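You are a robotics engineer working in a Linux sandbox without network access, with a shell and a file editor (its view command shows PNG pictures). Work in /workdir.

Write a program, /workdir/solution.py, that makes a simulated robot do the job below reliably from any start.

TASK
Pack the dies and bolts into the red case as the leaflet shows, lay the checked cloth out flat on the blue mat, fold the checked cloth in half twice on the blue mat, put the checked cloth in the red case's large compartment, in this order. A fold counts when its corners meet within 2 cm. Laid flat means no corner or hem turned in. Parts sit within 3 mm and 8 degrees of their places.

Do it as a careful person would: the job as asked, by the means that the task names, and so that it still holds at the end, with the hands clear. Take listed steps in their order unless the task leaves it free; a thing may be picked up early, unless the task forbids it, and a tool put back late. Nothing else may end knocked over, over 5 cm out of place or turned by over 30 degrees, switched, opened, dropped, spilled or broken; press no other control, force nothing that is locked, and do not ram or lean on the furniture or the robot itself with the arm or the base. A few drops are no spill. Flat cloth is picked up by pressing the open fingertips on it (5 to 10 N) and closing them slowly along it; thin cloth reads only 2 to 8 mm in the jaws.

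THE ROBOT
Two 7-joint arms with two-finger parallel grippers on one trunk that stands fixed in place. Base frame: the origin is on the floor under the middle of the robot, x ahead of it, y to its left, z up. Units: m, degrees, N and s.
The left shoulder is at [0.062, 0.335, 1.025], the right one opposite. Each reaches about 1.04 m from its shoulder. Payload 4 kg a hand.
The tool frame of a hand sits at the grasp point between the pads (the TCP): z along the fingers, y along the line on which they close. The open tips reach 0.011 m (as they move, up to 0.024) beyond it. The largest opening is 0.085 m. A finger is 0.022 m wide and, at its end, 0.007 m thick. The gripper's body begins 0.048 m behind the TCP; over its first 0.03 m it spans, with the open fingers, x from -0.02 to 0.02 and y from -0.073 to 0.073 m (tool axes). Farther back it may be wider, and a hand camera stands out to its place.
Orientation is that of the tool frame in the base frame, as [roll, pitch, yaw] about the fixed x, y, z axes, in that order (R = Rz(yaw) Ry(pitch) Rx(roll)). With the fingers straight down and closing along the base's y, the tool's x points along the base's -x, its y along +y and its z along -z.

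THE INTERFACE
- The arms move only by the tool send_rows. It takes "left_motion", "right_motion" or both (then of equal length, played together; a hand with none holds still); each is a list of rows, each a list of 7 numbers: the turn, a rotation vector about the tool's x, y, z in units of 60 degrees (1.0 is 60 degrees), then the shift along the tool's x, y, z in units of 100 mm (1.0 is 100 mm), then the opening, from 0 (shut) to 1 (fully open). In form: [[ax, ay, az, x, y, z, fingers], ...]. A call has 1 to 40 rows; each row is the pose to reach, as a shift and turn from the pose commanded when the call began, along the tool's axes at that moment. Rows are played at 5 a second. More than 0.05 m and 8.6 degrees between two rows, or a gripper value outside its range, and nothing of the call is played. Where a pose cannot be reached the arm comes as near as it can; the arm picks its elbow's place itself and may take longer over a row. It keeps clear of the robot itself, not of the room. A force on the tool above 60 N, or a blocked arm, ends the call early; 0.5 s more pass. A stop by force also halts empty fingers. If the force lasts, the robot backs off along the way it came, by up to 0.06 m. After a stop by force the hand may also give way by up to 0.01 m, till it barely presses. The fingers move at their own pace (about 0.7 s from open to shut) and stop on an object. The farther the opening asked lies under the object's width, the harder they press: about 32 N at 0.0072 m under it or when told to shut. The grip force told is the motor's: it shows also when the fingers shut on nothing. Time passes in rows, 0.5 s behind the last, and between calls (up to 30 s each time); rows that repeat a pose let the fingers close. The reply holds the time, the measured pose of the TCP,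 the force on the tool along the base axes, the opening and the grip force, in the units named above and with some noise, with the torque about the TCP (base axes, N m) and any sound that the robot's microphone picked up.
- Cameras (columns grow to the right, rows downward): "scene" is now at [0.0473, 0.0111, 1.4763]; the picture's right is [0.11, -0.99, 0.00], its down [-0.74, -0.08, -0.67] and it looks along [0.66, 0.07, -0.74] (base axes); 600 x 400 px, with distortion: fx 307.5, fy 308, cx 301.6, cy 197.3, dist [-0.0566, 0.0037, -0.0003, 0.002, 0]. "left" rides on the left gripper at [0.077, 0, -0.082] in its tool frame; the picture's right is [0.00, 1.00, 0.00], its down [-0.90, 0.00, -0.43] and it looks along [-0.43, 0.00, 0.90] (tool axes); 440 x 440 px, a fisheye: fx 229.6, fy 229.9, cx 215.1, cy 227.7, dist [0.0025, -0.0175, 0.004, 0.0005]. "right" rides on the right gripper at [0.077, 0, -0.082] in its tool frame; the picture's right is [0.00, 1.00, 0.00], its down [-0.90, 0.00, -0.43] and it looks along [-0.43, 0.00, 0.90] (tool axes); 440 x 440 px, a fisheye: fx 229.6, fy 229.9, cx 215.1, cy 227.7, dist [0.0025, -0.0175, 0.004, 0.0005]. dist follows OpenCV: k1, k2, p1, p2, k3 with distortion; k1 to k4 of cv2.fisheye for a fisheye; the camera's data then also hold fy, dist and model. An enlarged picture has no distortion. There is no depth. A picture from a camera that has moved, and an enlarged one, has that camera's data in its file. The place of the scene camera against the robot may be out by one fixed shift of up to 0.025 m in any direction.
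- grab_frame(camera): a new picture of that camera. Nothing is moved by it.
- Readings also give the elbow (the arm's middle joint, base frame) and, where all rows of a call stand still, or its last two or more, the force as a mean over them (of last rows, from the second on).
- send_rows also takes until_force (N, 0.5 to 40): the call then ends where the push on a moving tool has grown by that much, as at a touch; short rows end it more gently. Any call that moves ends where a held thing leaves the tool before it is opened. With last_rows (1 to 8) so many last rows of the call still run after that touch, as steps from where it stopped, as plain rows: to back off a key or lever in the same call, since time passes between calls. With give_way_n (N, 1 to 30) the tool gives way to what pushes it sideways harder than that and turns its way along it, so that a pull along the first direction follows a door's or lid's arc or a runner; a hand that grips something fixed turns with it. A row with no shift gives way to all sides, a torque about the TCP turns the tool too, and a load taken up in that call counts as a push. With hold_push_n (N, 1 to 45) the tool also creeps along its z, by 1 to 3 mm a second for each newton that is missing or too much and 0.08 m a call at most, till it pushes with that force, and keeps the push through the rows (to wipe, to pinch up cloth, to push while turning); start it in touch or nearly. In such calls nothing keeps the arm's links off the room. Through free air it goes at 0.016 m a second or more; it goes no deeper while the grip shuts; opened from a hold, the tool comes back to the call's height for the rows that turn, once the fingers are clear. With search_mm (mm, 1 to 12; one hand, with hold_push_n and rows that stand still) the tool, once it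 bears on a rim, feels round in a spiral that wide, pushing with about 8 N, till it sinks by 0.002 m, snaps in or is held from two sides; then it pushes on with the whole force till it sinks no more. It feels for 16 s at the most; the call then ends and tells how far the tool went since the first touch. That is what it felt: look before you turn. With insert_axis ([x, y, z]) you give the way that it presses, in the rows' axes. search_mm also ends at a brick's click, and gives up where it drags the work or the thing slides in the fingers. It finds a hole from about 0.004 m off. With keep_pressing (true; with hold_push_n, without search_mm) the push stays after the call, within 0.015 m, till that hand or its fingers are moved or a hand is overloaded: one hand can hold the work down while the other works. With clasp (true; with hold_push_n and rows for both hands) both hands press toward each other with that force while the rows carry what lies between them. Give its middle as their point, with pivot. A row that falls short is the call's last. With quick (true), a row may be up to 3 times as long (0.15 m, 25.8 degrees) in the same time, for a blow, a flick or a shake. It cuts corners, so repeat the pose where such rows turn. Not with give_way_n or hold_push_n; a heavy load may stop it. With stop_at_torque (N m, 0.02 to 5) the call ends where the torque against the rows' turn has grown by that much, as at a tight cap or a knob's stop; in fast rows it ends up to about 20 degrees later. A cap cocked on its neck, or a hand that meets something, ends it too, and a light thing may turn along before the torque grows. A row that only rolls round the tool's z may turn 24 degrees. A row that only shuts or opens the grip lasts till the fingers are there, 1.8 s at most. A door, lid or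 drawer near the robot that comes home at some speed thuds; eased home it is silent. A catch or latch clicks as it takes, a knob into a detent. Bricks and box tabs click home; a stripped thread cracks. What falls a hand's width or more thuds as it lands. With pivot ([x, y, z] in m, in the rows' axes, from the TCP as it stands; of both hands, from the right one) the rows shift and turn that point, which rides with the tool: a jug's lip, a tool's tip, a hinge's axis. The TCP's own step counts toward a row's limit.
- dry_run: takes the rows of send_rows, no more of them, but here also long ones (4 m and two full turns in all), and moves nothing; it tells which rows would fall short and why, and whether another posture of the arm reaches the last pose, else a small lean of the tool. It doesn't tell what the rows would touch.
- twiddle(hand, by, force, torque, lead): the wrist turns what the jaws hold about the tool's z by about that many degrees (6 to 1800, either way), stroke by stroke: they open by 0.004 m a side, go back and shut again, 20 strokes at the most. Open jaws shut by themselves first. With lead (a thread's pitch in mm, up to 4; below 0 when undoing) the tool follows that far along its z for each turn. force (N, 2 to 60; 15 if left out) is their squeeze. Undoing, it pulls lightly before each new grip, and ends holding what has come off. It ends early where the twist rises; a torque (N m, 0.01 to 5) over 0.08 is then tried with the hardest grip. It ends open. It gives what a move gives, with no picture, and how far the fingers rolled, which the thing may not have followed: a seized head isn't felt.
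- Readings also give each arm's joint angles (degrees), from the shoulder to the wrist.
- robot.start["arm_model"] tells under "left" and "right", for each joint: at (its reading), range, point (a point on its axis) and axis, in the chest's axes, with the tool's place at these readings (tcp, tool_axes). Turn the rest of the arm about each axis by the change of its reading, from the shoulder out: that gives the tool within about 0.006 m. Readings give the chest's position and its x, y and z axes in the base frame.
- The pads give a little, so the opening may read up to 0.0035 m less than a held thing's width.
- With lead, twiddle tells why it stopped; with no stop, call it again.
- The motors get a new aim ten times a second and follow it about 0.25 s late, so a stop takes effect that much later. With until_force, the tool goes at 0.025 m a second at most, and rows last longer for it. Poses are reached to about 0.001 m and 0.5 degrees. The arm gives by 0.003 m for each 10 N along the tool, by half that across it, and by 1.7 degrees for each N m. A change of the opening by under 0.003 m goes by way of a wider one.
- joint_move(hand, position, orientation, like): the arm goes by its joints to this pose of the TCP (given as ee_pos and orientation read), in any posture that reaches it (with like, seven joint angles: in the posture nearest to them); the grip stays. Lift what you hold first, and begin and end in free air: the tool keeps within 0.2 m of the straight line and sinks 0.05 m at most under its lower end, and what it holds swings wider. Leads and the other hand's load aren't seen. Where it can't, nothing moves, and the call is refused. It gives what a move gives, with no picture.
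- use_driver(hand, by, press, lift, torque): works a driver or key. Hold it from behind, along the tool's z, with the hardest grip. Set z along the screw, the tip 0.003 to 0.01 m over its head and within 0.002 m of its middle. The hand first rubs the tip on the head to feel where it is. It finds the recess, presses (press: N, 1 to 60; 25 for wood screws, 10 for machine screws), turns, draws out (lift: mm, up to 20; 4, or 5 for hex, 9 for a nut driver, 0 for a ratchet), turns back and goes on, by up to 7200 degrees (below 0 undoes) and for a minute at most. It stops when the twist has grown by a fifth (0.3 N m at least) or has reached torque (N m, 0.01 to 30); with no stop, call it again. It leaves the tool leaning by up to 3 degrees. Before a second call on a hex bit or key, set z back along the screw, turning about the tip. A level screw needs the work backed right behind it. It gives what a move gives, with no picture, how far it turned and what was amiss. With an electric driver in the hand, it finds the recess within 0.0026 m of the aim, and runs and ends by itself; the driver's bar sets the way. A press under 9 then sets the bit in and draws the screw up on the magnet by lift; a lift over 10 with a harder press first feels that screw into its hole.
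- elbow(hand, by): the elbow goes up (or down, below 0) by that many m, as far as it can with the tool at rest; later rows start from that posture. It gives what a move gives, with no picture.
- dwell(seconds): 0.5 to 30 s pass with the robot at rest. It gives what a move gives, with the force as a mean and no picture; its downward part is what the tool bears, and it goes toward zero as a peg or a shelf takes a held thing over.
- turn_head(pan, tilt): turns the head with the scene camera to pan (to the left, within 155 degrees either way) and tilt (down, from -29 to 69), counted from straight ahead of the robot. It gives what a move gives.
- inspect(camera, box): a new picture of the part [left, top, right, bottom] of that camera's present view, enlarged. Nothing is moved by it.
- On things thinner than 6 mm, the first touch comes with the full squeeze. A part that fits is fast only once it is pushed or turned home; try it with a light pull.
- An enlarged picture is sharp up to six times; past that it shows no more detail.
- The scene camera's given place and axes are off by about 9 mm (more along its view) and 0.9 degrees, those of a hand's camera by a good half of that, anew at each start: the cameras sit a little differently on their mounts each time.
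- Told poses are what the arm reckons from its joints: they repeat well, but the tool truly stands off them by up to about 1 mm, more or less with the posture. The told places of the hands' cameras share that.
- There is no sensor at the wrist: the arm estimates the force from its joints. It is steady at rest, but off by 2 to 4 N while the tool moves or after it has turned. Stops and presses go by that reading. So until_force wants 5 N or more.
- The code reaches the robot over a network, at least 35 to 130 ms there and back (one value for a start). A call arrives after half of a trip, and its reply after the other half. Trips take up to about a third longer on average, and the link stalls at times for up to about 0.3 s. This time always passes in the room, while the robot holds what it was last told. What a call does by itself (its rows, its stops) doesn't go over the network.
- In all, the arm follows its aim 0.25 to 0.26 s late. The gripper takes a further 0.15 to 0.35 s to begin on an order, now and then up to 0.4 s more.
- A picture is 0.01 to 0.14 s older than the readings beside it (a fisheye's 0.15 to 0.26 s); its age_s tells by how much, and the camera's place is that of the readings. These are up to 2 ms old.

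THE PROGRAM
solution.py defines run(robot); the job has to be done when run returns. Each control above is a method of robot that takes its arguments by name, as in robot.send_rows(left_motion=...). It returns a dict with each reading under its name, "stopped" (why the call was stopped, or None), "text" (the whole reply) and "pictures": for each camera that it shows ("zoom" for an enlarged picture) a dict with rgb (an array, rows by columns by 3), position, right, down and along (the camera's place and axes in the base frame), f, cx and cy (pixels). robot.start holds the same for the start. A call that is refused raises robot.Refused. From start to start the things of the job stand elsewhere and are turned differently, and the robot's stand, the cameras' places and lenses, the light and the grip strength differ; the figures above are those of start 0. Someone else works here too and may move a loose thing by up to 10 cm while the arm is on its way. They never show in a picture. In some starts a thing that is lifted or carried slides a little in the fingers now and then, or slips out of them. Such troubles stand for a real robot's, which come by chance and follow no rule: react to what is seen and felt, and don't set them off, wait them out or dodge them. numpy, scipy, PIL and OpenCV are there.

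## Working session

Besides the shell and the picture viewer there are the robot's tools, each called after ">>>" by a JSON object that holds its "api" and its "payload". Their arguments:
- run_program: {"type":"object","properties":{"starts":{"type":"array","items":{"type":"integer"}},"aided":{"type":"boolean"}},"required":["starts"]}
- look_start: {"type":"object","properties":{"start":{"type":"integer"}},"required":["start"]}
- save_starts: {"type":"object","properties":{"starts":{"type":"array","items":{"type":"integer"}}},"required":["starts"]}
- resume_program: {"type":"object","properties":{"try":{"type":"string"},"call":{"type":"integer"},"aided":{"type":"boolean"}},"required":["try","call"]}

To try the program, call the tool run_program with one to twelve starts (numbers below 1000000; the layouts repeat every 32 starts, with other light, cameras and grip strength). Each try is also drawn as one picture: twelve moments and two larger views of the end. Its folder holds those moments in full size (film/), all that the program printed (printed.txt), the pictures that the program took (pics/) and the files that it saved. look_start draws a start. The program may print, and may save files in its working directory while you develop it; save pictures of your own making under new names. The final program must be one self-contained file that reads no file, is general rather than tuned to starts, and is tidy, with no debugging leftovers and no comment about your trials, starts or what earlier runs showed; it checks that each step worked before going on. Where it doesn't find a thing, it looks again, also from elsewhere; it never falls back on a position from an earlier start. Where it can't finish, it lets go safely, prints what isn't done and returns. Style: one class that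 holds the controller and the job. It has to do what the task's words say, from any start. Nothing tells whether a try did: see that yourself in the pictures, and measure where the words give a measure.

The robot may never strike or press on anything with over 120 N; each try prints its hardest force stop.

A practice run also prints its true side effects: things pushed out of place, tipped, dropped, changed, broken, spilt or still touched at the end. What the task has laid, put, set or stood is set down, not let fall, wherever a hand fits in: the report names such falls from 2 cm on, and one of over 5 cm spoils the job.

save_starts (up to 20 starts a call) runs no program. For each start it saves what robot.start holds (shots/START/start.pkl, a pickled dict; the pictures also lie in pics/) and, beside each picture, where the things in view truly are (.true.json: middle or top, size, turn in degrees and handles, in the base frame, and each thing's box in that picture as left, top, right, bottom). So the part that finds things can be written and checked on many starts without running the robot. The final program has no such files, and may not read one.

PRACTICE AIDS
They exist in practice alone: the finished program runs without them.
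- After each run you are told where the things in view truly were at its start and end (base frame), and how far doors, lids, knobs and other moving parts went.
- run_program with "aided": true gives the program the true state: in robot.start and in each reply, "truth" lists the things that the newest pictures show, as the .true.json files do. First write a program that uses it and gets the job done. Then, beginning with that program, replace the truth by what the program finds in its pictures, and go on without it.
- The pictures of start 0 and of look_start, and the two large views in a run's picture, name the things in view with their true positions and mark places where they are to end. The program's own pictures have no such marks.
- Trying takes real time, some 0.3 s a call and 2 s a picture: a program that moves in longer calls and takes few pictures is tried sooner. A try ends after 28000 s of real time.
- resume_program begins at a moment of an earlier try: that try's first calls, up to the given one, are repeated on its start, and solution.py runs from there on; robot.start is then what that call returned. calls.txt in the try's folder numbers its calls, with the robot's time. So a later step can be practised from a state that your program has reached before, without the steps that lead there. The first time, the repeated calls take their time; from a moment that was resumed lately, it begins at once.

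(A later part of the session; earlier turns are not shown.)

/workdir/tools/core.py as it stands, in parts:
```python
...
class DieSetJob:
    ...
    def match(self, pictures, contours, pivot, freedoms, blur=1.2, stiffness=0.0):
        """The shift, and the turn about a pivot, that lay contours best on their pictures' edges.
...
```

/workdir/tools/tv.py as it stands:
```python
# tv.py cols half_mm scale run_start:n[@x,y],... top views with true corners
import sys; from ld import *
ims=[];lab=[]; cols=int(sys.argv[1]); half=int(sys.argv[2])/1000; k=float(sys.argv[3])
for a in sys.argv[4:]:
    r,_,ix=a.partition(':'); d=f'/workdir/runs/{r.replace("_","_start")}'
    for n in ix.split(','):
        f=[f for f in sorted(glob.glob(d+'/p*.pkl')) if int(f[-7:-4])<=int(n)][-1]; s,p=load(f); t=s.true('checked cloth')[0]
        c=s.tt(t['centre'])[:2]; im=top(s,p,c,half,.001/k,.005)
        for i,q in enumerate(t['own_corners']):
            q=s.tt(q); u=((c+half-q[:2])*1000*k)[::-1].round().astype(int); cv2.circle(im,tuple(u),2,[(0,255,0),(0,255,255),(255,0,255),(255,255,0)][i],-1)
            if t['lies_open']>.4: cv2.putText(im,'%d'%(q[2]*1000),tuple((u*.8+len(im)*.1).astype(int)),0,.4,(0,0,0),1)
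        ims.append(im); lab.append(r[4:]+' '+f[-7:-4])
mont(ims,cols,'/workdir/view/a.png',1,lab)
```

View /workdir/view/a.png

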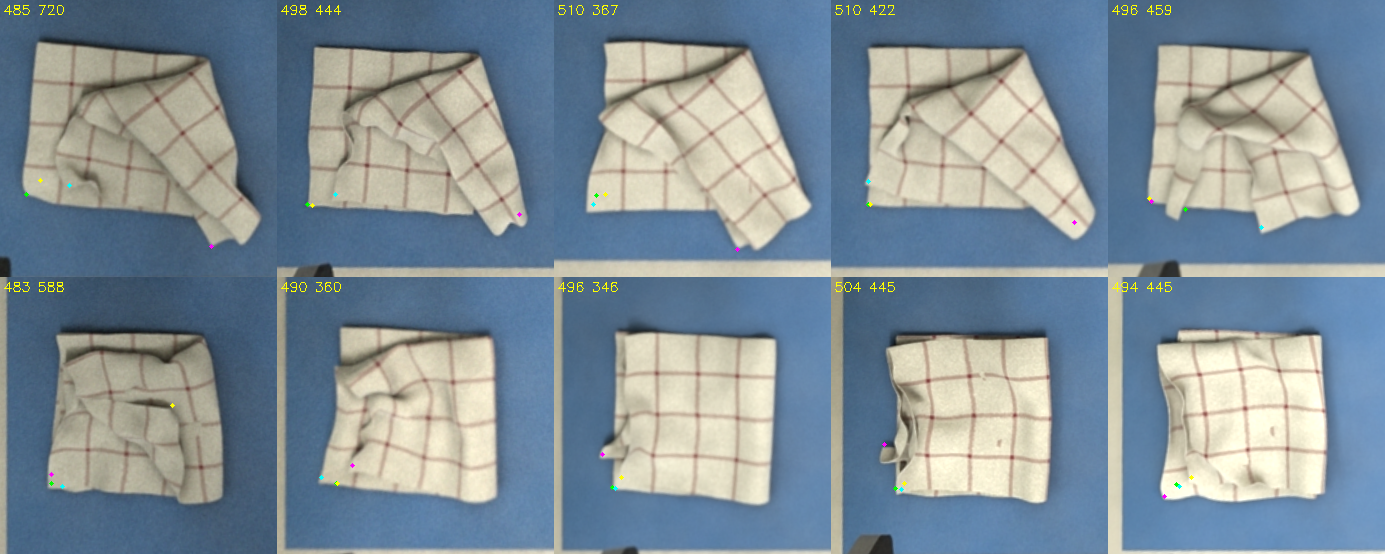

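```bash
cd /workdir/tools; cat jl.py; python3 jl.py 065_484 436 455 230; grep -h "^\[452 " ../runs/065_start484/log.txt | cut -c1-600
```

```text
# jl.py RUN from to : compact joint log
import sys,re
d=sys.argv[1].replace('_','_start'); a,b=map(int,sys.argv[2:4])
for l in open(f'/workdir/runs/{d}/log.txt'):
    m=re.match(r'\[(\d+) (\d+)s \d+r\] +(\S+)(.*)',l)
    if not m or not a<=int(m[1])<=b: continue
    if m[3] in('send_rows','joint_move'):
        H=re.findall(r' ([lr])\[([^]]*)\] F\[[^]]*\] w(\S+) g\S+ e\[([^]]*)\] j\[([^]]*)\]',l)
        tail=l[l.rindex(' j[')+3:]; tail=tail[tail.index(']')+1:].strip(); tail=re.sub(r"'hardest.*|; the commanded pose is now the measured one",'',tail)
        print(m[1],m[2]+'s',m[3][0],*[h+' %d %d %d|%d %d %d'%tuple([round(float(x)*k) for x,k in zip(p.split(),(1e3,1e3,1e3,1,1,1))])+' w%.1f'%(float(w)*1e3)+' ey'+e.split()[1]+' j'+j.replace(', ',',') for h,p,w,e,j in H],tail[:110] if len(tail)>3 else '')
    elif m[3] not in('inspect','grab_frame','SURVEY','SEATED'): print(m[1],m[3],m[4][:int(sys.argv[4]) if len(sys.argv)>4 else 60])
436 1019s s l -58 -6 266|7 11 0 w85.2 ey0.04 j49,47,52,55,-32,80,-17 r -316 -499 200|0 0 0 w84.9 ey-0.45 j-39,13,-24,114,7,54,11 
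437 CLOTH  0.0341 [[-0.131, 0.127, 0.005], [-0.117, -0.137, 0.003], [-0.105, -0.141, 0.012], [-0.125, 0.118, 0.015]] (0.49, 0.757)
437 SHAPE  (0.5, 1) 9.6 16.0
437 TURN 
437 SCOOP  right 0 24 1 1
438 1024s s l -306 274 201|0 0 0 w85.2 ey0.19 j47,15,59,117,-16,56,19 r -58 -114 32|3 0 4 w44.1 ey-0.3 j15,61,-21,60,17,60,-30 
439 1027s s r -54 -94 27|2 1 4 w8.4 ey-0.28 j17,63,-20,58,17,60,-32 
440 1028s s r -57 -92 30|2 0 3 w8.4 ey-0.28 j18,63,-20,58,16,61,-32 
440 PINCH  True [0.0084]
441 1032s s r -76 88 39|3 24 -14 w2.7 ey-0.08 j51,72,-1,36,30,70,-62 
442 1034s s r -78 132 47|3 24 -14 w52.5 ey-0.06 j54,85,-1,5,28,86,-55 {'right hand out of reach, approached as far as the arm can': 'row 7 (row 7: the arm would meet the other arm;
443 1035s s r -78 132 47|3 24 -14 w52.5 ey-0.06 j54,85,-1,5,28,86,-55 {'right hand out of reach, approached as far as the arm can': 'row 1 (row 1: the arm would meet the other arm;
444 1035s s r -78 132 47|3 24 -14 w52.5 ey-0.06 j54,85,-1,5,28,86,-55 {'right hand out of reach, approached as far as the arm can': 'row 1 (row 1: the arm would meet the other arm;
445 1036s s r -78 132 47|3 24 -14 w52.5 ey-0.06 j54,85,-1,5,28,86,-55 {'right hand out of reach, approached as far as the arm can': 'row 1 (row 1: the arm would meet the other arm;
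446 1037s s r -78 132 47|3 24 -14 w52.5 ey-0.06 j54,85,-1,5,28,86,-55 {'right hand out of reach, approached as far as the arm can': 'row 1 (row 1: the arm would meet the other arm;
447 1038s s r -78 132 47|3 24 -14 w52.5 ey-0.06 j54,85,-1,5,28,86,-55 {'right hand out of reach, approached as far as the arm can': 'row 1 (row 1: the arm would meet the other arm;
448 1038s s r -78 132 47|3 24 -14 w52.5 ey-0.06 j54,85,-1,5,28,86,-55 {'right hand out of reach, approached as far as the arm can': 'row 1 (row 1: the arm would meet the other arm;
449 1039s s r -78 132 47|3 24 -14 w52.5 ey-0.06 j54,85,-1,5,28,86,-55 {'right hand out of reach, approached as far as the arm can': 'row 1 (row 1: the arm would meet the other arm;
450 1040s s r -78 132 47|3 24 -14 w52.5 ey-0.06 j54,85,-1,5,28,86,-55 {'right hand out of reach, approached as far as the arm can': 'row 1 (row 1: the arm would meet the other arm;
451 1041s s r -78 132 47|3 24 -14 w52.5 ey-0.06 j54,85,-1,5,28,86,-55 {'right hand out of reach, approached as far as the arm can': 'row 1 (row 1: the arm would meet the other arm;
451 IRON  4
451 TIGHT  -0.086 1
452 1042s s l -306 274 201|0 0 0 w85.2 ey0.19 j47,15,59,118,-16,56,19 r -78 132 47|3 24 -14 w52.5 ey-0.06 j54,85,-1,5,28,86,-55 {'right hand out of reach, approached as far as the arm can': 'row 1 (row 1: the arm would meet the other arm;
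452 TROUBLE  an arm is held up (row 1: the arm would meet the other arm; short by 0.043 m)
452 TIGHT  -0.088 1
453 1043s s r -78 132 47|3 24 -14 w85.2 ey-0.06 j54,85,-1,5,28,86,-55 {'right hand out of reach, approached as far as the arm can': 'row 1 (row 1: the arm would meet the other arm;
453 TIGHT  -0.072 1
454 1046s s l -305 274 200|0 0 0 w85.2 ey0.19 j47,16,59,117,-16,56,20 
454 TIGHT  -0.089 1
455 1047s s r -78 132 47|3 24 -14 w85.2 ey-0.06 j54,85,-1,5,28,86,-55 {'right hand out of reach, approached as far as the arm can': 'row 1 (row 1: the arm would meet the other arm;
455 TIGHT  -0.074 1
[452 1042s 2990r]   send_rows {'right_motion': 4, 'left_motion': 4} l[-0.3064  0.274   0.2009  0.0544 -0.1     0.2     0.006 ] F[0.6, -0.8, 1.9] w0.0852 g0.1 e[-0.55  0.19  0.69] j[47, 15, 59, 118, -16, 56, 19] r[ -0.0778   0.1323   0.0474   2.5935  23.9    -13.9      0.085 ] F[0.2, -0.1, -0.5] w0.0525 g0.0 e[-0.38 -0.06  0.32] j[54, 85, -1, 5, 28, 86, -55]  {'right hand out of reach, approached as far as the arm can': 'row 1 (row 1: the arm would meet the other arm; short by 0.043 m and 0.0 degrees)'}
[452 1042s 2990r] TROUBLE an arm is held up (row 1: the arm would meet the other arm; short by 0.043 m)
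[452 1042s 2990r] TIGHT -0.088 1
```

```bash
cd /workdir/runs; for s in 483 485 511; do echo == $s; grep -E "\] (TROUBLE|TRAIL)" 065_start$s/log.txt | cut -c1-190; done; grep -c "arm would meet" 06[45]_start*/log.txt | grep -v ":0"
```

```text
== 483
[123 247s 509r] TROUBLE an arm is held up (row 4: joint 4 at its end (1 is at the shoulder); short by 0.025 m)
[152 304s 596r] TRAIL [0.147 0.21 ] [ 0.11 -0.1 ] -90
[355 760s 1392r] TROUBLE an arm is held up (the arm keeps falling short)
[416 887s 1565r] TROUBLE an arm is held up (row 4: joint 4 at its end (1 is at the shoulder); short by 0.003 m)
[588 1270s 2442r] TROUBLE forced
[609 1314s 2579r] TRAIL [-0.073 -0.29 ]
== 485
[235 484s 940r] TROUBLE an arm is held up (the arm keeps falling short)
[264 530s 1011r] TRAIL [0.147 0.26 ] [ 0.11 -0.1 ] -90
[295 602s 1166r] TROUBLE no plan bolt inf
[299 623s 1189r] TROUBLE no plan bolt inf
[320 708s 1338r] TROUBLE no plan bolt inf
[421 944s 1691r] TROUBLE the bolt does not go into its place
[445 981s 1745r] TRAIL [0.157 0.27 ] [ 0.11 -0.1 ] -90
[520 1131s 2012r] TROUBLE an arm is held up (row 1: joint 4 at its end (1 is at the shoulder); short by 0.009 m)
[604 1288s 2255r] TRAIL [ 0.079 -0.113]
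== 511
[626 1818s 2924r] TROUBLE the bolt does not go into its place
[655 1862s 2974r] TRAIL [0.107 0.21 ] [ 0.11 -0.1 ] -90
065_start484/log.txt:385
```

```bash
cd /workdir/tools; J(){ python3 jl.py "$@" | sed "s/{'[a-z]* hand out of reach, approached as far as the arm can'://" | cut -c1-170; }; J 065_483 116 124 90; echo; J 065_483 338 348 90; echo; J 065_483 410 416 90; echo; J 065_485 219 228 90; echo; J 065_485 513 520 90
```

```text
116 235s s r -104 -7 65|-22 30 0 w40.7 ey0.02 j42,40,38,126,21,16,-99 
116 TIGHT  -0.042 1
117 237s j r -103 -7 66|-22 30 0 w40.7 ey-0.01 j33,36,25,126,46,21,-123 
118 239s j r -104 -7 65|-22 30 0 w40.7 ey-0.03 j20,35,7,125,61,29,-137 
119 240s j r -104 -8 65|-22 30 0 w40.7 ey-0.06 j8,36,-10,125,69,38,-145 
120 242s j r -104 -8 65|-22 30 0 w40.7 ey-0.09 j-6,39,-28,124,76,49,-150 
121 244s j r -104 -8 65|-22 30 0 w40.7 ey-0.11 j-14,44,-42,124,80,59,-153 
122 245s s r -77 -99 66|-10 30 0 w40.7 ey-0.19 j-31,39,-40,139,102,49,-152 
122 TIGHT  -0.041 1
123 247s s r -56 -168 66|-1 30 0 w40.7 ey-0.43 j-70,72,-86,145,108,89,-124  'row 4 (row 4: joint 4 at its end (1 is at the s
123 TROUBLE  an arm is held up (row 4: joint 4 at its end (1 is at the shoulder); short by 0.025 m)
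124 250s s r -54 -169 35|-1 29 0 w40.7 ey-0.43 j-69,83,-86,145,114,98,-122 stopped in row 1 (right hand): the force on the tool changed by as much as was asked; the comma

338 MOVE  bolt 111.0 left [-0.1184  0.127   0.0271 15.     42.      0.      0.029 ] [  -0.1066   -0
339 740s s l -118 129 57|15 42 0 w60.3 ey0.06 j71,60,25,76,8,10,-43 r -86 -376 200|0 0 0 w85.3 ey-0.33 j-86,16,-25,111,8,55,12 
340 CLOSE  bolt [-0.0704  0.1382  0.0058] [-0.9718 -0.2116  0.1041] [0.52, 0.53]
341 742s s l -118 127 49|15 42 0 w29.3 ey0.05 j72,61,25,76,8,10,-44 
342 744s s l -118 127 28|15 42 0 w29.3 ey0.05 j72,63,25,76,8,8,-44 
343 745s s l -118 126 28|14 42 0 w12.7 ey0.05 j72,63,25,76,8,8,-44 
344 747s s l -118 128 55|14 42 0 w12.7 ey0.06 j71,60,25,76,8,10,-43 
344 TIGHT  -0.038 1
345 749s s l -114 78 77|12 14 0 w12.7 ey0.13 j58,73,4,22,2,72,-25 
345 TIGHT  -0.038 1
346 750s s l -116 73 77|11 11 0 w12.7 ey0.13 j58,81,20,2,-15,86,-23  'row 1 (row 1: joint 4 at its end (1 is at the sh
347 751s s l -118 73 77|11 11 0 w12.7 ey0.13 j57,81,20,2,-16,87,-22  'row 1 (row 1: joint 4 at its end (1 is at the sh
348 753s s l -118 72 77|11 11 0 w12.7 ey0.13 j58,81,20,3,-16,87,-22  'row 1 (row 1: joint 4 at its end (1 is at the sh

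410 877s s l -141 66 57|-169 -42 0 w60.1 ey0.06 j72,58,15,79,49,12,101 r -85 -374 200|0 0 0 w85.3 ey-0.21 j-23,19,55,113,-18,57,41 
411 879s s l -142 64 50|-170 -42 0 w29.3 ey0.05 j73,58,16,79,50,11,100 
412 880s s l -143 64 27|-169 -42 0 w29.3 ey0.04 j74,61,19,79,50,9,97 
413 882s s l -143 65 28|-169 -42 0 w12.7 ey0.04 j74,61,19,79,50,8,97 
414 884s s l -143 65 58|-169 -42 0 w12.7 ey0.06 j73,58,16,79,47,12,103 
414 TIGHT  -0.038 1
415 886s s l -138 54 67|-145 -31 0 w12.7 ey0.07 j69,65,4,49,28,52,107 
415 TIGHT  -0.038 1
416 887s s l -135 48 71|-125 -22 0 w12.7 ey0.07 j66,83,2,3,19,88,105  'row 4 (row 4: joint 4 at its end (1 is at the sh
416 TROUBLE  an arm is held up (row 4: joint 4 at its end (1 is at the shoulder); short by 0.003 m)

219 464s s l -81 -105 58|0 42 0 w60.5 ey0.04 j80,76,14,33,16,37,-46 r -94 -321 200|0 0 0 w85.3 ey-0.32 j-105,20,-51,112,18,56,1 
220 CLOSE  bolt [-0.0316 -0.1084  0.0038] [-0.988   0.1143  0.1041] [0.46, 0.46]
221 468s s l -81 -104 50|0 42 0 w29.2 ey0.04 j80,76,14,33,16,37,-46 
222 469s s l -80 -103 27|0 42 0 w29.2 ey0.03 j80,78,14,34,16,34,-47 
223 470s s l -80 -105 27|0 42 0 w12.8 ey0.03 j80,78,15,33,16,35,-47 
224 472s s l -80 -105 58|0 42 0 w12.8 ey0.04 j80,76,14,33,16,38,-46 
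224 TIGHT  -0.038 1
225 474s s l -83 -94 67|-21 31 0 w12.8 ey0.11 j69,78,-6,19,10,52,-7 
225 TIGHT  -0.038 1
226 475s s l -85 -89 67|-26 28 0 w12.8 ey0.11 j68,85,-9,2,8,65,3  'row 2 (row 2: joint 4 at its end (1 is at the sh
227 476s s l -86 -88 68|-27 28 0 w12.8 ey0.11 j68,85,-10,2,8,65,4  'row 1 (row 1: joint 4 at its end (1 is at the sh
228 477s s l -87 -86 69|-28 28 0 w12.8 ey0.11 j68,85,-9,2,6,66,6  'row 1 (row 1: joint 4 at its end (1 is at the sh

513 1123s s l -118 8 57|123 -30 0 w12.8 ey0.16 j61,71,20,38,-48,57,-114 
513 TIGHT  -0.038 1
514 1124s s l -117 6 57|107 -29 0 w12.8 ey0.2 j55,85,33,2,-59,80,-114  'row 3 (row 3: joint 4 at its end (1 is at the sh
515 1126s s l -118 7 57|106 -29 0 w12.8 ey0.2 j54,86,33,1,-59,81,-114  'row 1 (row 1: joint 4 at its end (1 is at the sh
516 1127s s l -119 7 57|105 -29 -1 w12.8 ey0.2 j54,86,33,2,-60,81,-113  'row 1 (row 1: joint 4 at its end (1 is at the sh
517 1128s s l -120 7 57|104 -29 -1 w12.8 ey0.21 j54,86,33,1,-60,81,-112  'row 1 (row 1: joint 4 at its end (1 is at the sh
518 1129s s l -121 6 57|104 -29 -1 w12.8 ey0.2 j55,86,34,2,-60,81,-112  'row 1 (row 1: joint 4 at its end (1 is at the sh
519 1130s s l -122 6 57|103 -29 -1 w12.8 ey0.2 j54,86,34,1,-60,81,-111  'row 1 (row 1: joint 4 at its end (1 is at the sh
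520 1131s s l -122 8 57|103 -29 -1 w12.8 ey0.21 j54,86,34,1,-61,82,-111  'row 1 (row 1: joint 4 at its end (1 is at the sh
520 TROUBLE  an arm is held up (row 1: joint 4 at its end (1 is at the shoulder); short by 0.009 m)
```

```bash
cd /workdir/tools; cat > pm.py <<'EOF'
import sys,re,numpy as np
d=sys.argv[1].replace('_','_start'); a,b=map(int,sys.argv[2:4]); out=''
F=lambda s:[float(x) for x in re.findall(r'-?\d+\.?\d*',s)]
for l in open(f'/workdir/runs/{d}/log.txt'):
    m=re.match(r'\[(\d+) (\d+)s \d+r\] +(\S+)(.*)',l)
    if not m or not a<=int(m[1])<=b: continue
    k,t=m[3],m[4]; v=F(t)
    if k=='MOVE': out+='\n%s %s %s c%d (%d,%d z%d h%d p%d)>(%d,%d h%d p%d)'%(m[1],''.join(w[:2] for w in t.split()[:2]),'L' if 'left' in t else 'R',v[0],v[1]*1e3,v[2]*1e3,v[3]*1e3,v[4],v[5],v[8]*1e3,v[9]*1e3,v[11],v[12])
    elif k=='CLOSE': out+=' cl(%d,%d,%d az%.1f s%.2f)'%(*np.array(v[:3])*1e3,v[5],v[-1])
    elif k=='HOLD': out+=' hold%.2f'%v[-1]
    elif k=='TRUE': out+=' T'+''.join('(%d,%d,t%d)'%(v[i]*1e3,v[i+1]*1e3,v[i+3]) for i in range(0,len(v),4))
    elif k in('TROUBLE','TRAIL'): out+=' '+k
    elif 'left the tool' in l: out+=' SLIP'
    elif k=='send_rows' and "'until_force': 12" in l and 'stopped in' in l: out+=' BUMP'
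print(out)
EOF
python3 pm.py 065_483 100 560; python3 pm.py 065_485 150 600;  python3 pm.py 065_511 200 740
```

```text
 T(-100,-7,t0)
105 laso R c25 (-103,-5 z33 h-21 p30)>(112,-357 h19 p30) cl(-100,-7,2 az1.0 s0.71) TROUBLE TRAIL
213 laso R c23 (-51,-172 z33 h88 p30)>(112,-358 h19 p30) cl(-51,-168,2 az1.0 s0.71) hold0.61 T(117,-356,t0)
233 smsp R c8 (64,135 z36 h8 p24)>(55,-239 h-43 p24) cl(65,135,2 az1.0 s0.54) hold0.49 T(57,-243,t0)
248 mesp R c9 (-39,89 z35 h-2 p24)>(55,-292 h-49 p24) cl(-38,90,2 az1.0 s0.60) hold0.54 T(57,-294,t0)
263 lasp R c8 (-98,252 z32 h27 p24)>(55,-355 h-57 p24) cl(-97,253,0 az1.0 s0.53) SLIP T(-69,79,t0)
282 lasp R c15 (-70,80 z34 h-16 p24)>(55,-357 h32 p24) cl(-69,79,2 az1.0 s0.60) hold0.56 T(57,-356,t0)
300 bo8. R c8 (-48,213 z56 h21 p24)>(85,-321 h-52 p24) cl(-45,214,0 az1.0 s0.53) hold0.39 T(-85,313,t0)(87,-324,t0)
315 bo5. R c5 (-87,310 z56 h59 p24)>(84,-265 h-46 p24) cl(-85,313,0 az1.0 s0.52) SLIP T(-92,134,t85)(87,-324,t0)
338 bo11 L c111 (-118,127 z27 h15 p42)>(-106,-15 h-150 p-42) cl(-70,138,5 az0.1 s0.53) TROUBLE
405 bo17 R c17 (-130,62 z58 h2 p30)>(81,-269 h28 p30) cl(-94,74,5 az0.1 s0.48) T(-115,71,t85)(87,-324,t0)
407 bo12 L c129 (-142,65 z27 h-169 p-42)>(-108,-11 h14 p42) cl(-94,73,5 az0.1 s0.51) TROUBLE
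462 bo16 R c16 (-130,51 z58 h1 p24)>(84,-268 h43 p24) cl(-109,82,5 az0.1 s0.52) T(-121,65,t85)(87,-324,t0)
467 bo23 R c238 (-131,50 z26 h55 p0)>(-126,11 h-30 p0) cl(-109,83,5 az0.1 s0.50) T(-130,0,t85)(87,-324,t0)
479 bo20 R c20 (-140,5 z57 h-16 p12)>(85,-267 h13 p12) cl(-110,-5,5 az0.1 s0.49) T(-130,0,t85)(87,-324,t0)
481 bo15 R c152 (-149,7 z28 h162 p-24)>(-78,-19 h142 p60) cl(-110,-6,5 az0.1 s0.60) T(-93,-7,t0)(87,-324,t0)
497 bo24 R c24 (-93,-7 z58 h-22 p18)>(85,-266 h-76 p18) cl(-93,-6,2 az1.0 s0.58) hold0.44 T(86,-268,t0)(87,-324,t0)
 hold0.57 T(56,-296,t0)
162 lasp R c6 (55,346 z32 h64 p24)>(54,-358 h27 p24) cl(55,347,0 az1.0 s0.60) hold0.57 T(55,-357,t0)
177 bo8. R c8 (-66,224 z56 h20 p24)>(84,-322 h-58 p24) cl(-63,225,0 az1.0 s0.54) SLIP T(-54,-106,t85)(-65,327,t0)
192 bo8. R c8 (-66,324 z56 h41 p24)>(85,-322 h-58 p24) cl(-65,327,0 az1.0 s0.53) hold0.46 T(-54,-106,t85)(86,-324,t0)
212 bo26 R c263 (31,-220 z39 h-15 p-36)>(-98,17 h-59 p48) cl(-17,-220,7 az0.1 s0.37) T(-54,-106,t85)(86,-324,t0)
218 bo11 L c111 (-82,-105 z27 h0 p42)>(-99,-15 h-154 p-42) cl(-31,-108,3 az0.1 s0.46) TROUBLE TRAIL SLIP
287 bo37 R c374 (113,175 z28 h15 p24)>(-118,12 h-30 p24) cl(159,189,3 az0.1 s0.27) T(-77,-93,t85)(86,-324,t0) TROUBLE T(-77,-93,t85)(86,-324,t0) TROUBLE T(-77,-93,t85)(86,-324,t0)
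314 bo28 R c285 (122,159 z24 h120 p54)>(-86,4 h105 p-30) cl(101,182,3 az0.1 s0.27) T(-77,-93,t85)(86,-324,t0) TROUBLE T(-77,-93,t85)(86,-324,t0)
340 bo21 R c21 (70,-248 z70 h25 p30)>(85,-263 h-82 p30) cl(63,-242,14 az1.0 s0.37) T(-77,-93,t85)(86,-324,t0)
353 bo29 R c291 (30,-220 z40 h-15 p-30)>(-83,22 h-89 p54) cl(-17,-220,7 az0.1 s0.38) BUMP T(-77,-93,t85)(86,-324,t0)
363 bo17 R c17 (-82,-98 z58 h63 p24)>(85,-265 h-67 p24) cl(-58,-103,5 az0.1 s0.61) T(-77,-93,t85)(86,-324,t0)
365 bo13 R c136 (-95,-80 z28 h147 p-30)>(-70,-20 h135 p54) cl(-58,-104,5 az0.1 s0.58) T(-84,-9,t0)(86,-324,t0)
394 bo22 R c22 (-82,-8 z57 h120 p12)>(85,-268 h-7 p12) cl(-83,-8,2 az1.0 s0.54) SLIP T(-87,-115,t85)(86,-324,t0) TROUBLE TRAIL
466 bo17 R c17 (-87,-124 z58 h-46 p18)>(85,-267 h-37 p18) cl(-75,-97,5 az0.1 s0.56) T(-87,-115,t85)(86,-324,t0)
468 bo23 R c239 (-95,-129 z27 h-122 p12)>(-116,11 h150 p11) cl(-75,-97,5 az0.1 s0.57) T(-102,3,t85)(86,-324,t0)
495 bo13 L c138 (-121,14 z28 h150 p-30)>(-100,-11 h10 p54) cl(-82,-7,5 az0.1 s0.53) TROUBLE
562 bo15 R c15 (-118,8 z58 h-24 p24)>(84,-266 h-52 p24) cl(-113,-27,5 az0.1 s0.30) T(-117,-15,t85)(86,-324,t0)
568 bo19 R c19 (-120,-1 z58 h94 p24)>(84,-270 h52 p24) cl(-111,-35,5 az0.1 s0.51) T(-117,-15,t85)(86,-324,t0)
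570 bo12 R c126 (-122,9 z27 h103 p-36)>(-28,-17 h147 p48) cl(-111,-36,5 az0.1 s0.62) T(-44,-7,t0)(86,-324,t0)
581 bo25 R c25 (-43,-8 z58 h87 p18)>(85,-268 h22 p18) cl(-43,-7,2 az1.0 s0.56) hold0.37

201 bo26 L c269 (49,214 z26 h-105 p-36)>(-96,-33 h-75 p48) cl(56,260,3 az0.1 s0.27) T(50,215,t0)(84,-324,t0)
218 bo27 L c278 (42,176 z28 h105 p-18)>(-111,-58 h29 p66) cl(44,137,2 az0.1 s0.33) T(50,215,t0)(84,-324,t0)
229 bo40 L c409 (43,176 z28 h0 p18)>(-125,-67 h-150 p17) cl(48,183,5 az0.1 s0.32) T(51,213,t5)(84,-324,t0)
284 bo39 L c391 (49,136 z28 h-75 p18)>(-125,-67 h-150 p17) cl(48,130,5 az0.1 s0.28) T(50,215,t0)(84,-324,t0)
312 bo11 R c114 (-181,-178 z28 h-90 p-24)>(-115,-43 h-12 p60) cl(-181,-137,5 az0.1 s0.34) T(50,215,t0)(84,-324,t0)
376 bo12 L c129 (-194,-175 z26 h0 p48)>(-86,-37 h59 p-36) cl(-188,-178,5 az0.1 s0.34) T(50,215,t0)(84,-324,t0)
447 bo23 L c236 (33,-203 z35 h-90 p60)>(-87,-37 h59 p-24) cl(24,-217,17 az0.1 s0.36) T(50,215,t0)(84,-324,t0)
504 bo21 R c219 (27,-392 z40 h165 p-24)>(-99,-76 h77 p60) cl(31,-391,17 az0.1 s0.32) T(50,215,t0)(84,-324,t0)
554 bo21 R c214 (33,-391 z40 h-90 p-18)>(-86,-67 h107 p66) cl(26,-355,15 az0.1 s0.40) BUMP T(50,215,t0)(84,-324,t0)
624 bo41 R c418 (136,-390 z40 h15 p24)>(-124,-29 h150 p23) cl(146,-390,17 az0.1 s0.35) T(50,215,t0)(84,-324,t0) TROUBLE TRAIL
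680 bo57 L c57 (48,214 z56 h-5 p24)>(-95,-47 h-15 p24) cl(50,213,0 az1.0 s0.54) T(-93,-46,t0)(84,-324,t0)
690 bo13 R c13 (-93,-48 z58 h17 p18)>(85,-267 h-34 p18) cl(-91,-47,2 az1.0 s0.54) hold0.27 hold0.44 T(82,-264,t0)(81,-319,t0)
```

```bash
cd /workdir/tools; for d in ../runs/06[45]_start*; do r=$(basename $d | sed 's/start//'); python3 pm.py $r 0 999; done | grep -E "s0\.(3[6-9]|4[0-5])" | cut -c1-130; sed -n '/def find_part/,$p' ../src/30_see.py;  sed -n '/def map_table/,/def find_part/p' ../src/30_see.py | head -40; python3 pm.py 065_511 0 200 | tail -3;  python3 pm.py 065_496 0 999 | tail -6
```

```text
90 smsp R c2 (-141,188 z34 h49 p24)>(54,-241 h-2 p24) cl(-139,190,0 az1.0 s0.42) hold0.55 T(55,-242,t0)
162 mesp L c71 (74,343 z33 h-9 p18)>(-93,-47 h-30 p18) cl(74,342,0 az1.0 s0.43) T(-92,-48,t0)
202 bo36 R c363 (25,-220 z39 h-15 p12)>(-126,-28 h150 p11) cl(21,-252,7 az0.1 s0.45) T(85,-323,t0)(50,207,t83)
224 bo91 L c91 (-22,311 z56 h48 p24)>(-95,-47 h-15 p24) cl(-11,318,43 az-1.0 s0.36) T(85,-323,t0)(50,207,t83)
286 bo75 L c75 (-29,293 z56 h-28 p24)>(-95,-47 h-15 p24) cl(-27,292,0 az1.0 s0.43) T(-94,-47,t0)(87,-320,t0)
209 bo37 R c370 (25,-219 z39 h-15 p12)>(-126,-28 h150 p11) cl(16,-212,7 az0.1 s0.42) T(51,213,t0)(85,-326,t0)
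255 bo50 L c509 (-13,309 z25 h-86 p-36)>(-93,-67 h-90 p59) cl(-17,314,0 az1.0 s0.45) T(51,213,t0)(85,-326,t0)
257 bo85 L c85 (-20,315 z56 h-11 p24)>(-91,-45 h-120 p24) cl(-11,313,43 az-1.0 s0.39) T(51,213,t0)(85,-326,t0)
259 bo51 L c512 (-13,299 z22 h78 p54)>(-93,-66 h90 p-41) cl(-14,307,0 az1.0 s0.42) T(51,213,t0)(85,-326,t0)
265 bo52 L c522 (-16,301 z22 h78 p54)>(-93,-66 h90 p-41) cl(-15,308,0 az1.0 s0.43) T(51,213,t0)(85,-326,t0) TROUBLE
372 bo13 L c132 (-180,180 z28 h90 p-30)>(-87,-28 h-105 p54) cl(-181,137,5 az0.1 s0.42) T(51,213,t0)(85,-326,t0)
485 bo27 L c277 (-178,175 z28 h90 p-18)>(-92,-30 h-90 p66) cl(-181,136,6 az0.1 s0.41) T(51,213,t0)(85,-326,t0)
504 bo26 L c267 (-180,175 z28 h90 p-18)>(-101,-61 h59 p66) cl(-181,136,5 az0.1 s0.41) T(51,213,t0)(85,-326,t0)
522 bo28 L c280 (-178,175 z28 h90 p-18)>(-92,-31 h-90 p66) cl(-181,136,7 az0.1 s0.40) T(51,213,t0)(85,-326,t0)
212 bo26 R c263 (31,-220 z39 h-15 p-36)>(-98,17 h-59 p48) cl(-17,-220,7 az0.1 s0.37) T(-54,-106,t85)(86,-324,t0)
340 bo21 R c21 (70,-248 z70 h25 p30)>(85,-263 h-82 p30) cl(63,-242,14 az1.0 s0.37) T(-77,-93,t85)(86,-324,t0)
353 bo29 R c291 (30,-220 z40 h-15 p-30)>(-83,22 h-89 p54) cl(-17,-220,7 az0.1 s0.38) BUMP T(-77,-93,t85)(86,-324,t0)
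135 mesp L c71 (74,343 z33 h-9 p18)>(-93,-47 h-31 p18) cl(75,342,0 az1.0 s0.42) T(-93,-48,t0)
130 mesp R c0 (-53,186 z33 h45 p24)>(54,-296 h8 p24) cl(-52,188,0 az1.0 s0.45) hold0.60 T(54,-295,t0)
191 bo36 L c369 (20,-218 z40 h-15 p30)>(-122,-64 h-150 p29) cl(17,-218,7 az0.1 s0.36) T(50,215,t0)(84,-324,t0)
447 bo23 L c236 (33,-203 z35 h-90 p60)>(-87,-37 h59 p-24) cl(24,-217,17 az0.1 s0.36) T(50,215,t0)(84,-324,t0)
554 bo21 R c214 (33,-391 z40 h-90 p-18)>(-86,-67 h107 p66) cl(26,-355,15 az0.1 s0.40) BUMP T(50,215,t0)(84,-324,t0)
    def find_part(self, shape):
        """A loose part of this shape, the nearest to the case; looked for where it is not known."""
        spots = [self.lost_at, *SEARCH_SPOTS, *self.in_case([(0.05, 0), (-0.07, -0.1)])[:, :2]]
        for least, spot in [*itertools.product((0.33, 0.24), spots), (None, None)]:
            known = [seen for seen in self.loose if seen.shape == shape]
            if known:
                return min(known, key=lambda seen: length(seen.base[:2] - self.case[:2]))
            if least:
                self.survey([spot], shape, least)
        raise RuntimeError(f"the {shape.name} is not to be found")
    def map_table(self):
        """Finds the parts, the heap of cloth, and whatever else of steel stands among them."""
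        self.loose, self.fixtures = [], self.fixtures[:0]
        pictures, ground = self.survey(SEARCH_SPOTS[:3])
        steel = ground[self.steel_at(pictures, at_height(ground, 0.018))][::3]
        for seen in self.loose:
            steel = steel[length(steel - seen.base[:2]) > seen.shape.radius + 0.012]
        self.fixtures = steel
        self.heap = np.vstack([self.heap_in(picture) for picture in pictures[::2]])

    def find_part(self, shape):
162 bo75 L c75 (-114,386 z55 h72 p36)>(-100,-49 h14 p36) cl(-112,394,0 az1.0 s0.51) T(50,215,t0)(-94,-45,t0)
172 bo14 R c14 (-93,-48 z58 h62 p18)>(85,-325 h5 p18) cl(-92,-46,2 az1.0 s0.58) hold0.44 T(50,215,t0)(84,-324,t0)
191 bo36 L c369 (20,-218 z40 h-15 p30)>(-122,-64 h-150 p29) cl(17,-218,7 az0.1 s0.36) T(50,215,t0)(84,-324,t0)
119 lasp L c56 (-68,369 z32 h39 p24)>(-94,-48 h0 p24) cl(-66,370,0 az1.0 s0.54) T(-92,-49,t0)
129 lasp R c6 (-94,-48 z34 h2 p24)>(55,-357 h-11 p24) cl(-92,-48,2 az1.0 s0.55) hold0.65 T(55,-359,t0)
144 bo8. R c8 (-90,243 z56 h49 p30)>(80,-323 h-9 p30) cl(-87,248,0 az1.0 s0.52) hold0.45 T(86,-325,t0)(50,205,t83) TROUBLE T(86,-325,t0)(50,205,t83)
174 bo39 L c390 (56,216 z26 h60 p30)>(-122,-64 h-150 p29) cl(40,187,3 az0.1 s0.47) T(86,-325,t0)(-111,-59,t85)
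204 bo11 L c116 (-137,-73 z26 h30 p48)>(-92,-32 h89 p-36) cl(-91,-49,5 az0.1 s0.52) T(86,-325,t0)(-92,-48,t0)
223 bo8. R c8 (-94,-50 z58 h62 p24)>(83,-268 h40 p24) cl(-92,-48,2 az1.0 s0.55) hold0.47 T(86,-325,t0)(85,-270,t0) TRAIL SLIP TRAIL TROUBLE TRAIL
```

```bash
cd /workdir/tools; cat > t62.py <<'EOF'
import sys,glob,re,ast,numpy as np
for run in sys.argv[1:]:
  out=[]
  for d in sorted(glob.glob(f'/workdir/runs/{run}_*')):
    L=open(d+'/log.txt').read().splitlines()
    for i,l in enumerate(L):
        if '] TURN' not in l or i+1>=len(L) or 'SCOOP' not in L[i+1]: continue
        h=L[i+1].split()[4][0]; w=[];g='?'
        for m in L[i+2:i+40]:
            if '] CLOTH' in m:
                o=1000*np.array(ast.literal_eval(m[m.index('[['):m.index(']]')+2])); g='%d'%np.linalg.norm(o[:,None]-o,axis=-1).max(); break
            x=re.search(' '+h+r'\[[^]]*\] F\[[^]]*\] w(\S+)',m)
            if x and float(x[1])<.02: w.append('%.1f'%(float(x[1])*1e3))
        out.append('/'.join(dict.fromkeys(w[:4]))+':'+g)
  print(run,*out)
EOF
python3 t62.py 052 053 054 065; diff <(sed -n '/def pinch/,/def stroke/p;/def let_go/,/def undo/p;/def plan_scoop/,/def top_corner/p' ../exp/src_054/40_cloth.py) <(sed -n '/def pinch/,/def stroke/p;/def let_go/,/def undo/p;/def plan_scoop/,/def top_corner/p' ../src/40_cloth.py) | grep '^<' | cut -c1-140; grep -E "SCOOP|HEM" ../exp/src_054/00_head.py; cat ../exp/g4.py ../exp/x.py
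```

```text
052 4.4/2.7/16.7:20 3.1/2.7/16.7:38 6.4/4.0/3.5/17.6:48 3.3/2.0/16.1:36 2.5/16.5:45 6.1/2.3/16.5:13
053 6.4/2.6/16.3:26
054 4.7/3.2/17.3:17 4.5/2.5/16.5:16 4.7/3.1/2.3/16.0:25 3.9/2.7/16.8:28 3.0/2.2/16.3:22 1.9/15.9:33 4.0/2.5/16.5:23 7.5/8.0/5.5:130 9.2/9.6/1.9/15.9:174 3.3/2.2:25 2.7/2.3:20 4.7/2.3:33 5.9/2.7/2.3:34 2.8/16.8:27 7.6/2.9:19 2.9/2.5/16.6:14 6.5/2.9:30
065 4.0/2.8/6.8:17 3.7/2.8/5.6:13 3.1/2.8/6.8:19 2.4/5.2:120 8.4/2.7:? 8.8/8.4/6.7:161 3.1/2.8/6.7:28 7.6/5.9/3.1:19 3.6/3.2/6.4:20 4.0/3.2:22 3.1/2.9/5.5:31 10.3:97 3.6:? 7.7/5.1:177 7.7/2.4:15 4.4/4.1/6.7:12 4.0/3.6/6.7:12 3.2/2.9/6.7:41 9.6/6.0:19 9.5/2.0:126 8.5/7.5:175 6.8/2.4:17 7.5/2.4:?
<         A fingertip on the side of the given point stays where it is, so as not to pull there."""
<             gaps = np.interp(range(11), (4, 9), (pose[GAP], 0))
<             ways[hand] = [changed(pose, at_height(closing * share * (pose[GAP] - late) / 2, 0), gap=gap)
<                           for late, gap in zip(gaps, gaps[1:])]
<         poses = {hand: changed(self.pose(hand), sweep / 6, gap=min(self.width(hand) + gap, OPEN))
<         self.move({hand: [pose] * 3 + [changed(pose, sweep + UP * z) for z in (0.002, 0.04)]
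<     def plan_scoop(self, edge, inward, tilt, points, leans):
<             way = np.vstack([touching(spot, heading, first, tilt * side, SCOOP_GAP),
<         goal, edge = 0.42 * corners[[0, 3]] + 0.58 * corners[[1, 2]]
<         shares, heights, leans = np.transpose([(0.22, 0.055, 0), (0.5, 0.08, -12), (0.8, 0.055, -30),
<                                                (1, 0.012, -36), (1.17, 0.03, -36)])
<         points = edge + HEM * ahead + np.outer(shares, goal - edge - 2 * HEM * ahead + (0.001, 0))
<         hand, way = self.plan_scoop(edge, bearing(ahead), 2.5, at_height(points, heights), leans)
<             self.go({hand: way[1:-1]}, step=0.025)
<         self.let_go([hand], 0.014, (points[-1] - points[-2]) * caught)
SCOOP_GAP = 0.052
SCOOP_PUSH = 14
HEM = 0.042
class G(Dev):
    REAL=9999; CAP=9999
    def last(self):
        import glob
        d=pickle.load(open([f for f in sorted(glob.glob(f'/workdir/runs/{FROM[0]}/p*.pkl')) if int(f[-7:-4])<=FROM[1]][-1],'rb'))
        return self.cloth_in(self.prepare(d['pic'],d['pic']['camera']))
    def mark(self,tag,pic=True):
        if pic: self.peek([(-.16,.16,0),(-.16,-.16,0),(.02,.16,.08),(.02,-.16,.08)] if pic is True else pic)
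        o=self.own()*1000
        if not hasattr(self,'order'):
            i=np.argsort(-o[:,1]); a=sorted(i[:2],key=lambda k:o[k,2]); b=[k for k in i[2:] if abs(k-a[1])%2][0]
            self.order=[*a,b,6-sum(a)-b]; self.o0=o[a[0]]*(1,1,0)
        self.note('X',tag,*[','.join('%d'%v for v in (o[k]-self.o0).round()) for k in self.order],[round(self.width(h)*1000,1) for h in HANDS if self.gap[h]<.03])
def run(robot):
    s=G.resume(robot,*FROM)
    k=int(open('/workdir/K').read()); open('/workdir/K','w').write(str(k+1))
    try: go(s,k)
    except Exception: s.note(traceback.format_exc()); print('EXC',traceback.format_exc()[-300:])
    for l in open('log.txt'):
        if '] X' in l: print(l.strip().replace(', ',','))
def scoop(s,hand,pose,ahead,lag,extra,push,rows=5):
    pose=s.hover_over({hand:pose})[hand]; n=np.arange(1,rows+6)
    gaps=np.interp(n,(4,4+rows),(pose[GAP],0)); sh=np.interp(n,(4+lag,4+rows+lag),(0,pose[GAP]/2+extra))
    s.move({hand:[changed(pose,at_height(ahead*a,0),gap=g) for a,g in zip(sh,gaps)]},hold_push_n=push)
    s.move({hand: [changed(s.pose(hand), UP * 0.012)] * 2})
def f2(s,cloth,gap=.052,lag=-1,extra=0,push=14,tilt=2.5,lean=.4,share=.58,rows=5,hem=None,iron=True,sweep=.03,og=.014):
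    global SCOOP_GAP; SCOOP_GAP=gap; hem=hem or gap-.01
    s.note('X',gap,lag,extra,push,tilt,lean,share,rows,hem)
    corners = s.four_corners(cloth)
    goal, edge = (1-share) * corners[[0, 3]] + share * corners[[1, 2]]
    ahead = unit(goal - edge)
    shares, heights, leans = np.transpose([(0.22, 0.055, 0), (0.5, 0.08, -12), (0.8, 0.055, -30), (1, 0.012, -36), (1.17, 0.03, -36)])
    points = edge + hem * ahead + np.outer(shares, goal - edge - 2 * hem * ahead)
    hand, way = s.plan_scoop(edge, bearing(ahead), tilt, at_height(points, heights), leans*lean)
    scoop(s,hand,way[0],ahead,lag,extra,push,rows); s.mark('lift')
    s.go({hand: way[1:-1]}, step=0.025); s.mark('over')
    s.let_go([hand], og, ahead*sweep); s.mark('let')
    if iron: s.iron(corners[1], bearing(ahead) + 35, 4); s.mark('iron')
def dab(s,spot,heading,push,rows,gap=.006):
    poses=s.handiest({h:s.touch_choices(h,spot,(heading,heading+180),0,gap,(0,6,12)) for h in HANDS})
    h,=poses; p=changed(poses[h],UP*.011)
    s.travel({**s.rest,h:p},.05); s.move({h:[p]*rows},hold_push_n=push); s.move({h:[changed(s.pose(h),UP*.05)]})
def stow(s,cloth,gap=.052,lag=-1,extra=0,push=14,tilt=2.5,lean=0,rows=5):
    global SCOOP_GAP; SCOOP_GAP=gap
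    asides, heights = np.array((0.2, 0.12, 0.025, -0.02, -0.036))+gap-.052, (0.025, 0.05, 0.05, 0.035, 0.012)
    points = s.in_case(COMPARTMENT + np.outer(asides, (0, 1)), heights)
    hems, crease = s.middle_lines(cloth)[0]
    hand, way = s.plan_scoop(crease, bearing(hems - crease), tilt, points, np.ones(5)*lean)
    scoop(s,hand,way[0],unit(hems-crease),lag,extra,push,rows); s.mark('slift')
    way[:, HEADING] += wrap(s.case[3] - way[0, HEADING], 90); B=[(-.16,-.2,0),(-.16,-.41,0),(.02,-.2,.06),(.02,-.41,.06)]
    s.go({hand: way[1:]}, step=0.025); s.mark('in',B)
    s.let_go([hand], 0.016, 0.018 * direction(s.case[3] - 90)); s.mark('slet',B)
FROM=('052_start277',84)
B=[(-.15,.17,0),(-.15,0,0),(.02,.17,.04),(.02,0,.04)]
def f3(s,cloth,hem=.039,tilt=3.6,og=.014,sweep=.03,z=.012,first=None,iron=True,lean=1):
    global SCOOP_TILT; SCOOP_TILT=tilt
    corners = s.four_corners(cloth)
    goal, edge = .48 * corners[[0, 3]] + .52 * corners[[1, 2]]; ahead = unit(goal - edge)
    shares, heights, leans = np.transpose([(0.22, 0.055, 0), (0.5, 0.08, -5), (0.8, 0.055, -12), (1, z, -14)])
    points = edge + hem * ahead + np.outer(shares, goal - edge - 2 * hem * ahead)
    hand, way = s.plan_scoop(edge, bearing(ahead), at_height(points, heights), leans*lean)
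    s.pinch({hand: way[0]}, goal, SCOOP_PUSH)
    s.go({hand: way[1:]}, step=0.025); s.mark('over',B)
    p=changed(s.pose(hand),at_height(ahead*(sweep/6 if first is None else first),0),gap=s.width(hand)+og)
    s.move({hand:[p]*3},.013); s.mark('open',B)
    s.move({hand:[changed(p,at_height(ahead*sweep,q)) for q in (.002,.04)]},.013); s.mark('let',B)
    if iron: s.iron(corners[1], bearing(ahead) + 35, 4); s.mark('iron',B)
def go(s,k):
    cloth=s.last(); s.mark('start',0); s.packer='right'; s.mirages=[]
    f3(s,cloth,**[{},dict(og=.05,first=.025,sweep=0)][k])
```

```bash
cd /workdir/tools; python3 tv.py 6 100 1.15 065_481:322,420 065_490:581 065_499:394 065_504:339 065_510:515 065_481:335,433 065_490:594 065_499:407 065_504:352 065_510:528; grep -h -A1 "STOWED" ../runs/065_start*/log.txt | grep TOP | cut -d' ' -f1,5-12 | tr '\n' ';'
```

```text
[335 [-2.  3.] [1.24 1.26 1.26 1.29];[433 [  0. -14.] [1.12 1.2  1.23;[601 [ 7. -9.] [0.37 0.42 0.47 0.49];[373 [2. 7.] [0.31 0.63 0.69 0.73];[340 [ -5. -20.] [1.23 1.31 1.33 1.37];[458 [  2. -10.] [0.87 1.07 1.17 1.21];[359 [  5. -16.] [1.09 1.21 1.28 1.28];[472 [4. 3.] [0.4  0.41 0.47 0.52];[407 [  0. -18.] [1.21 1.24 1.25 1.26];[352 [ -8. -12.] [1.11 1.22 1.23 1.24];[463 [ -6. -22.] [1.17 1.21 1.24 1.27];[573 [ -7. -16.] [0.73 0.99 1.04 1.29];[528 [ -7. -17.] [1.27 1.27 1.32 1.33];
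```

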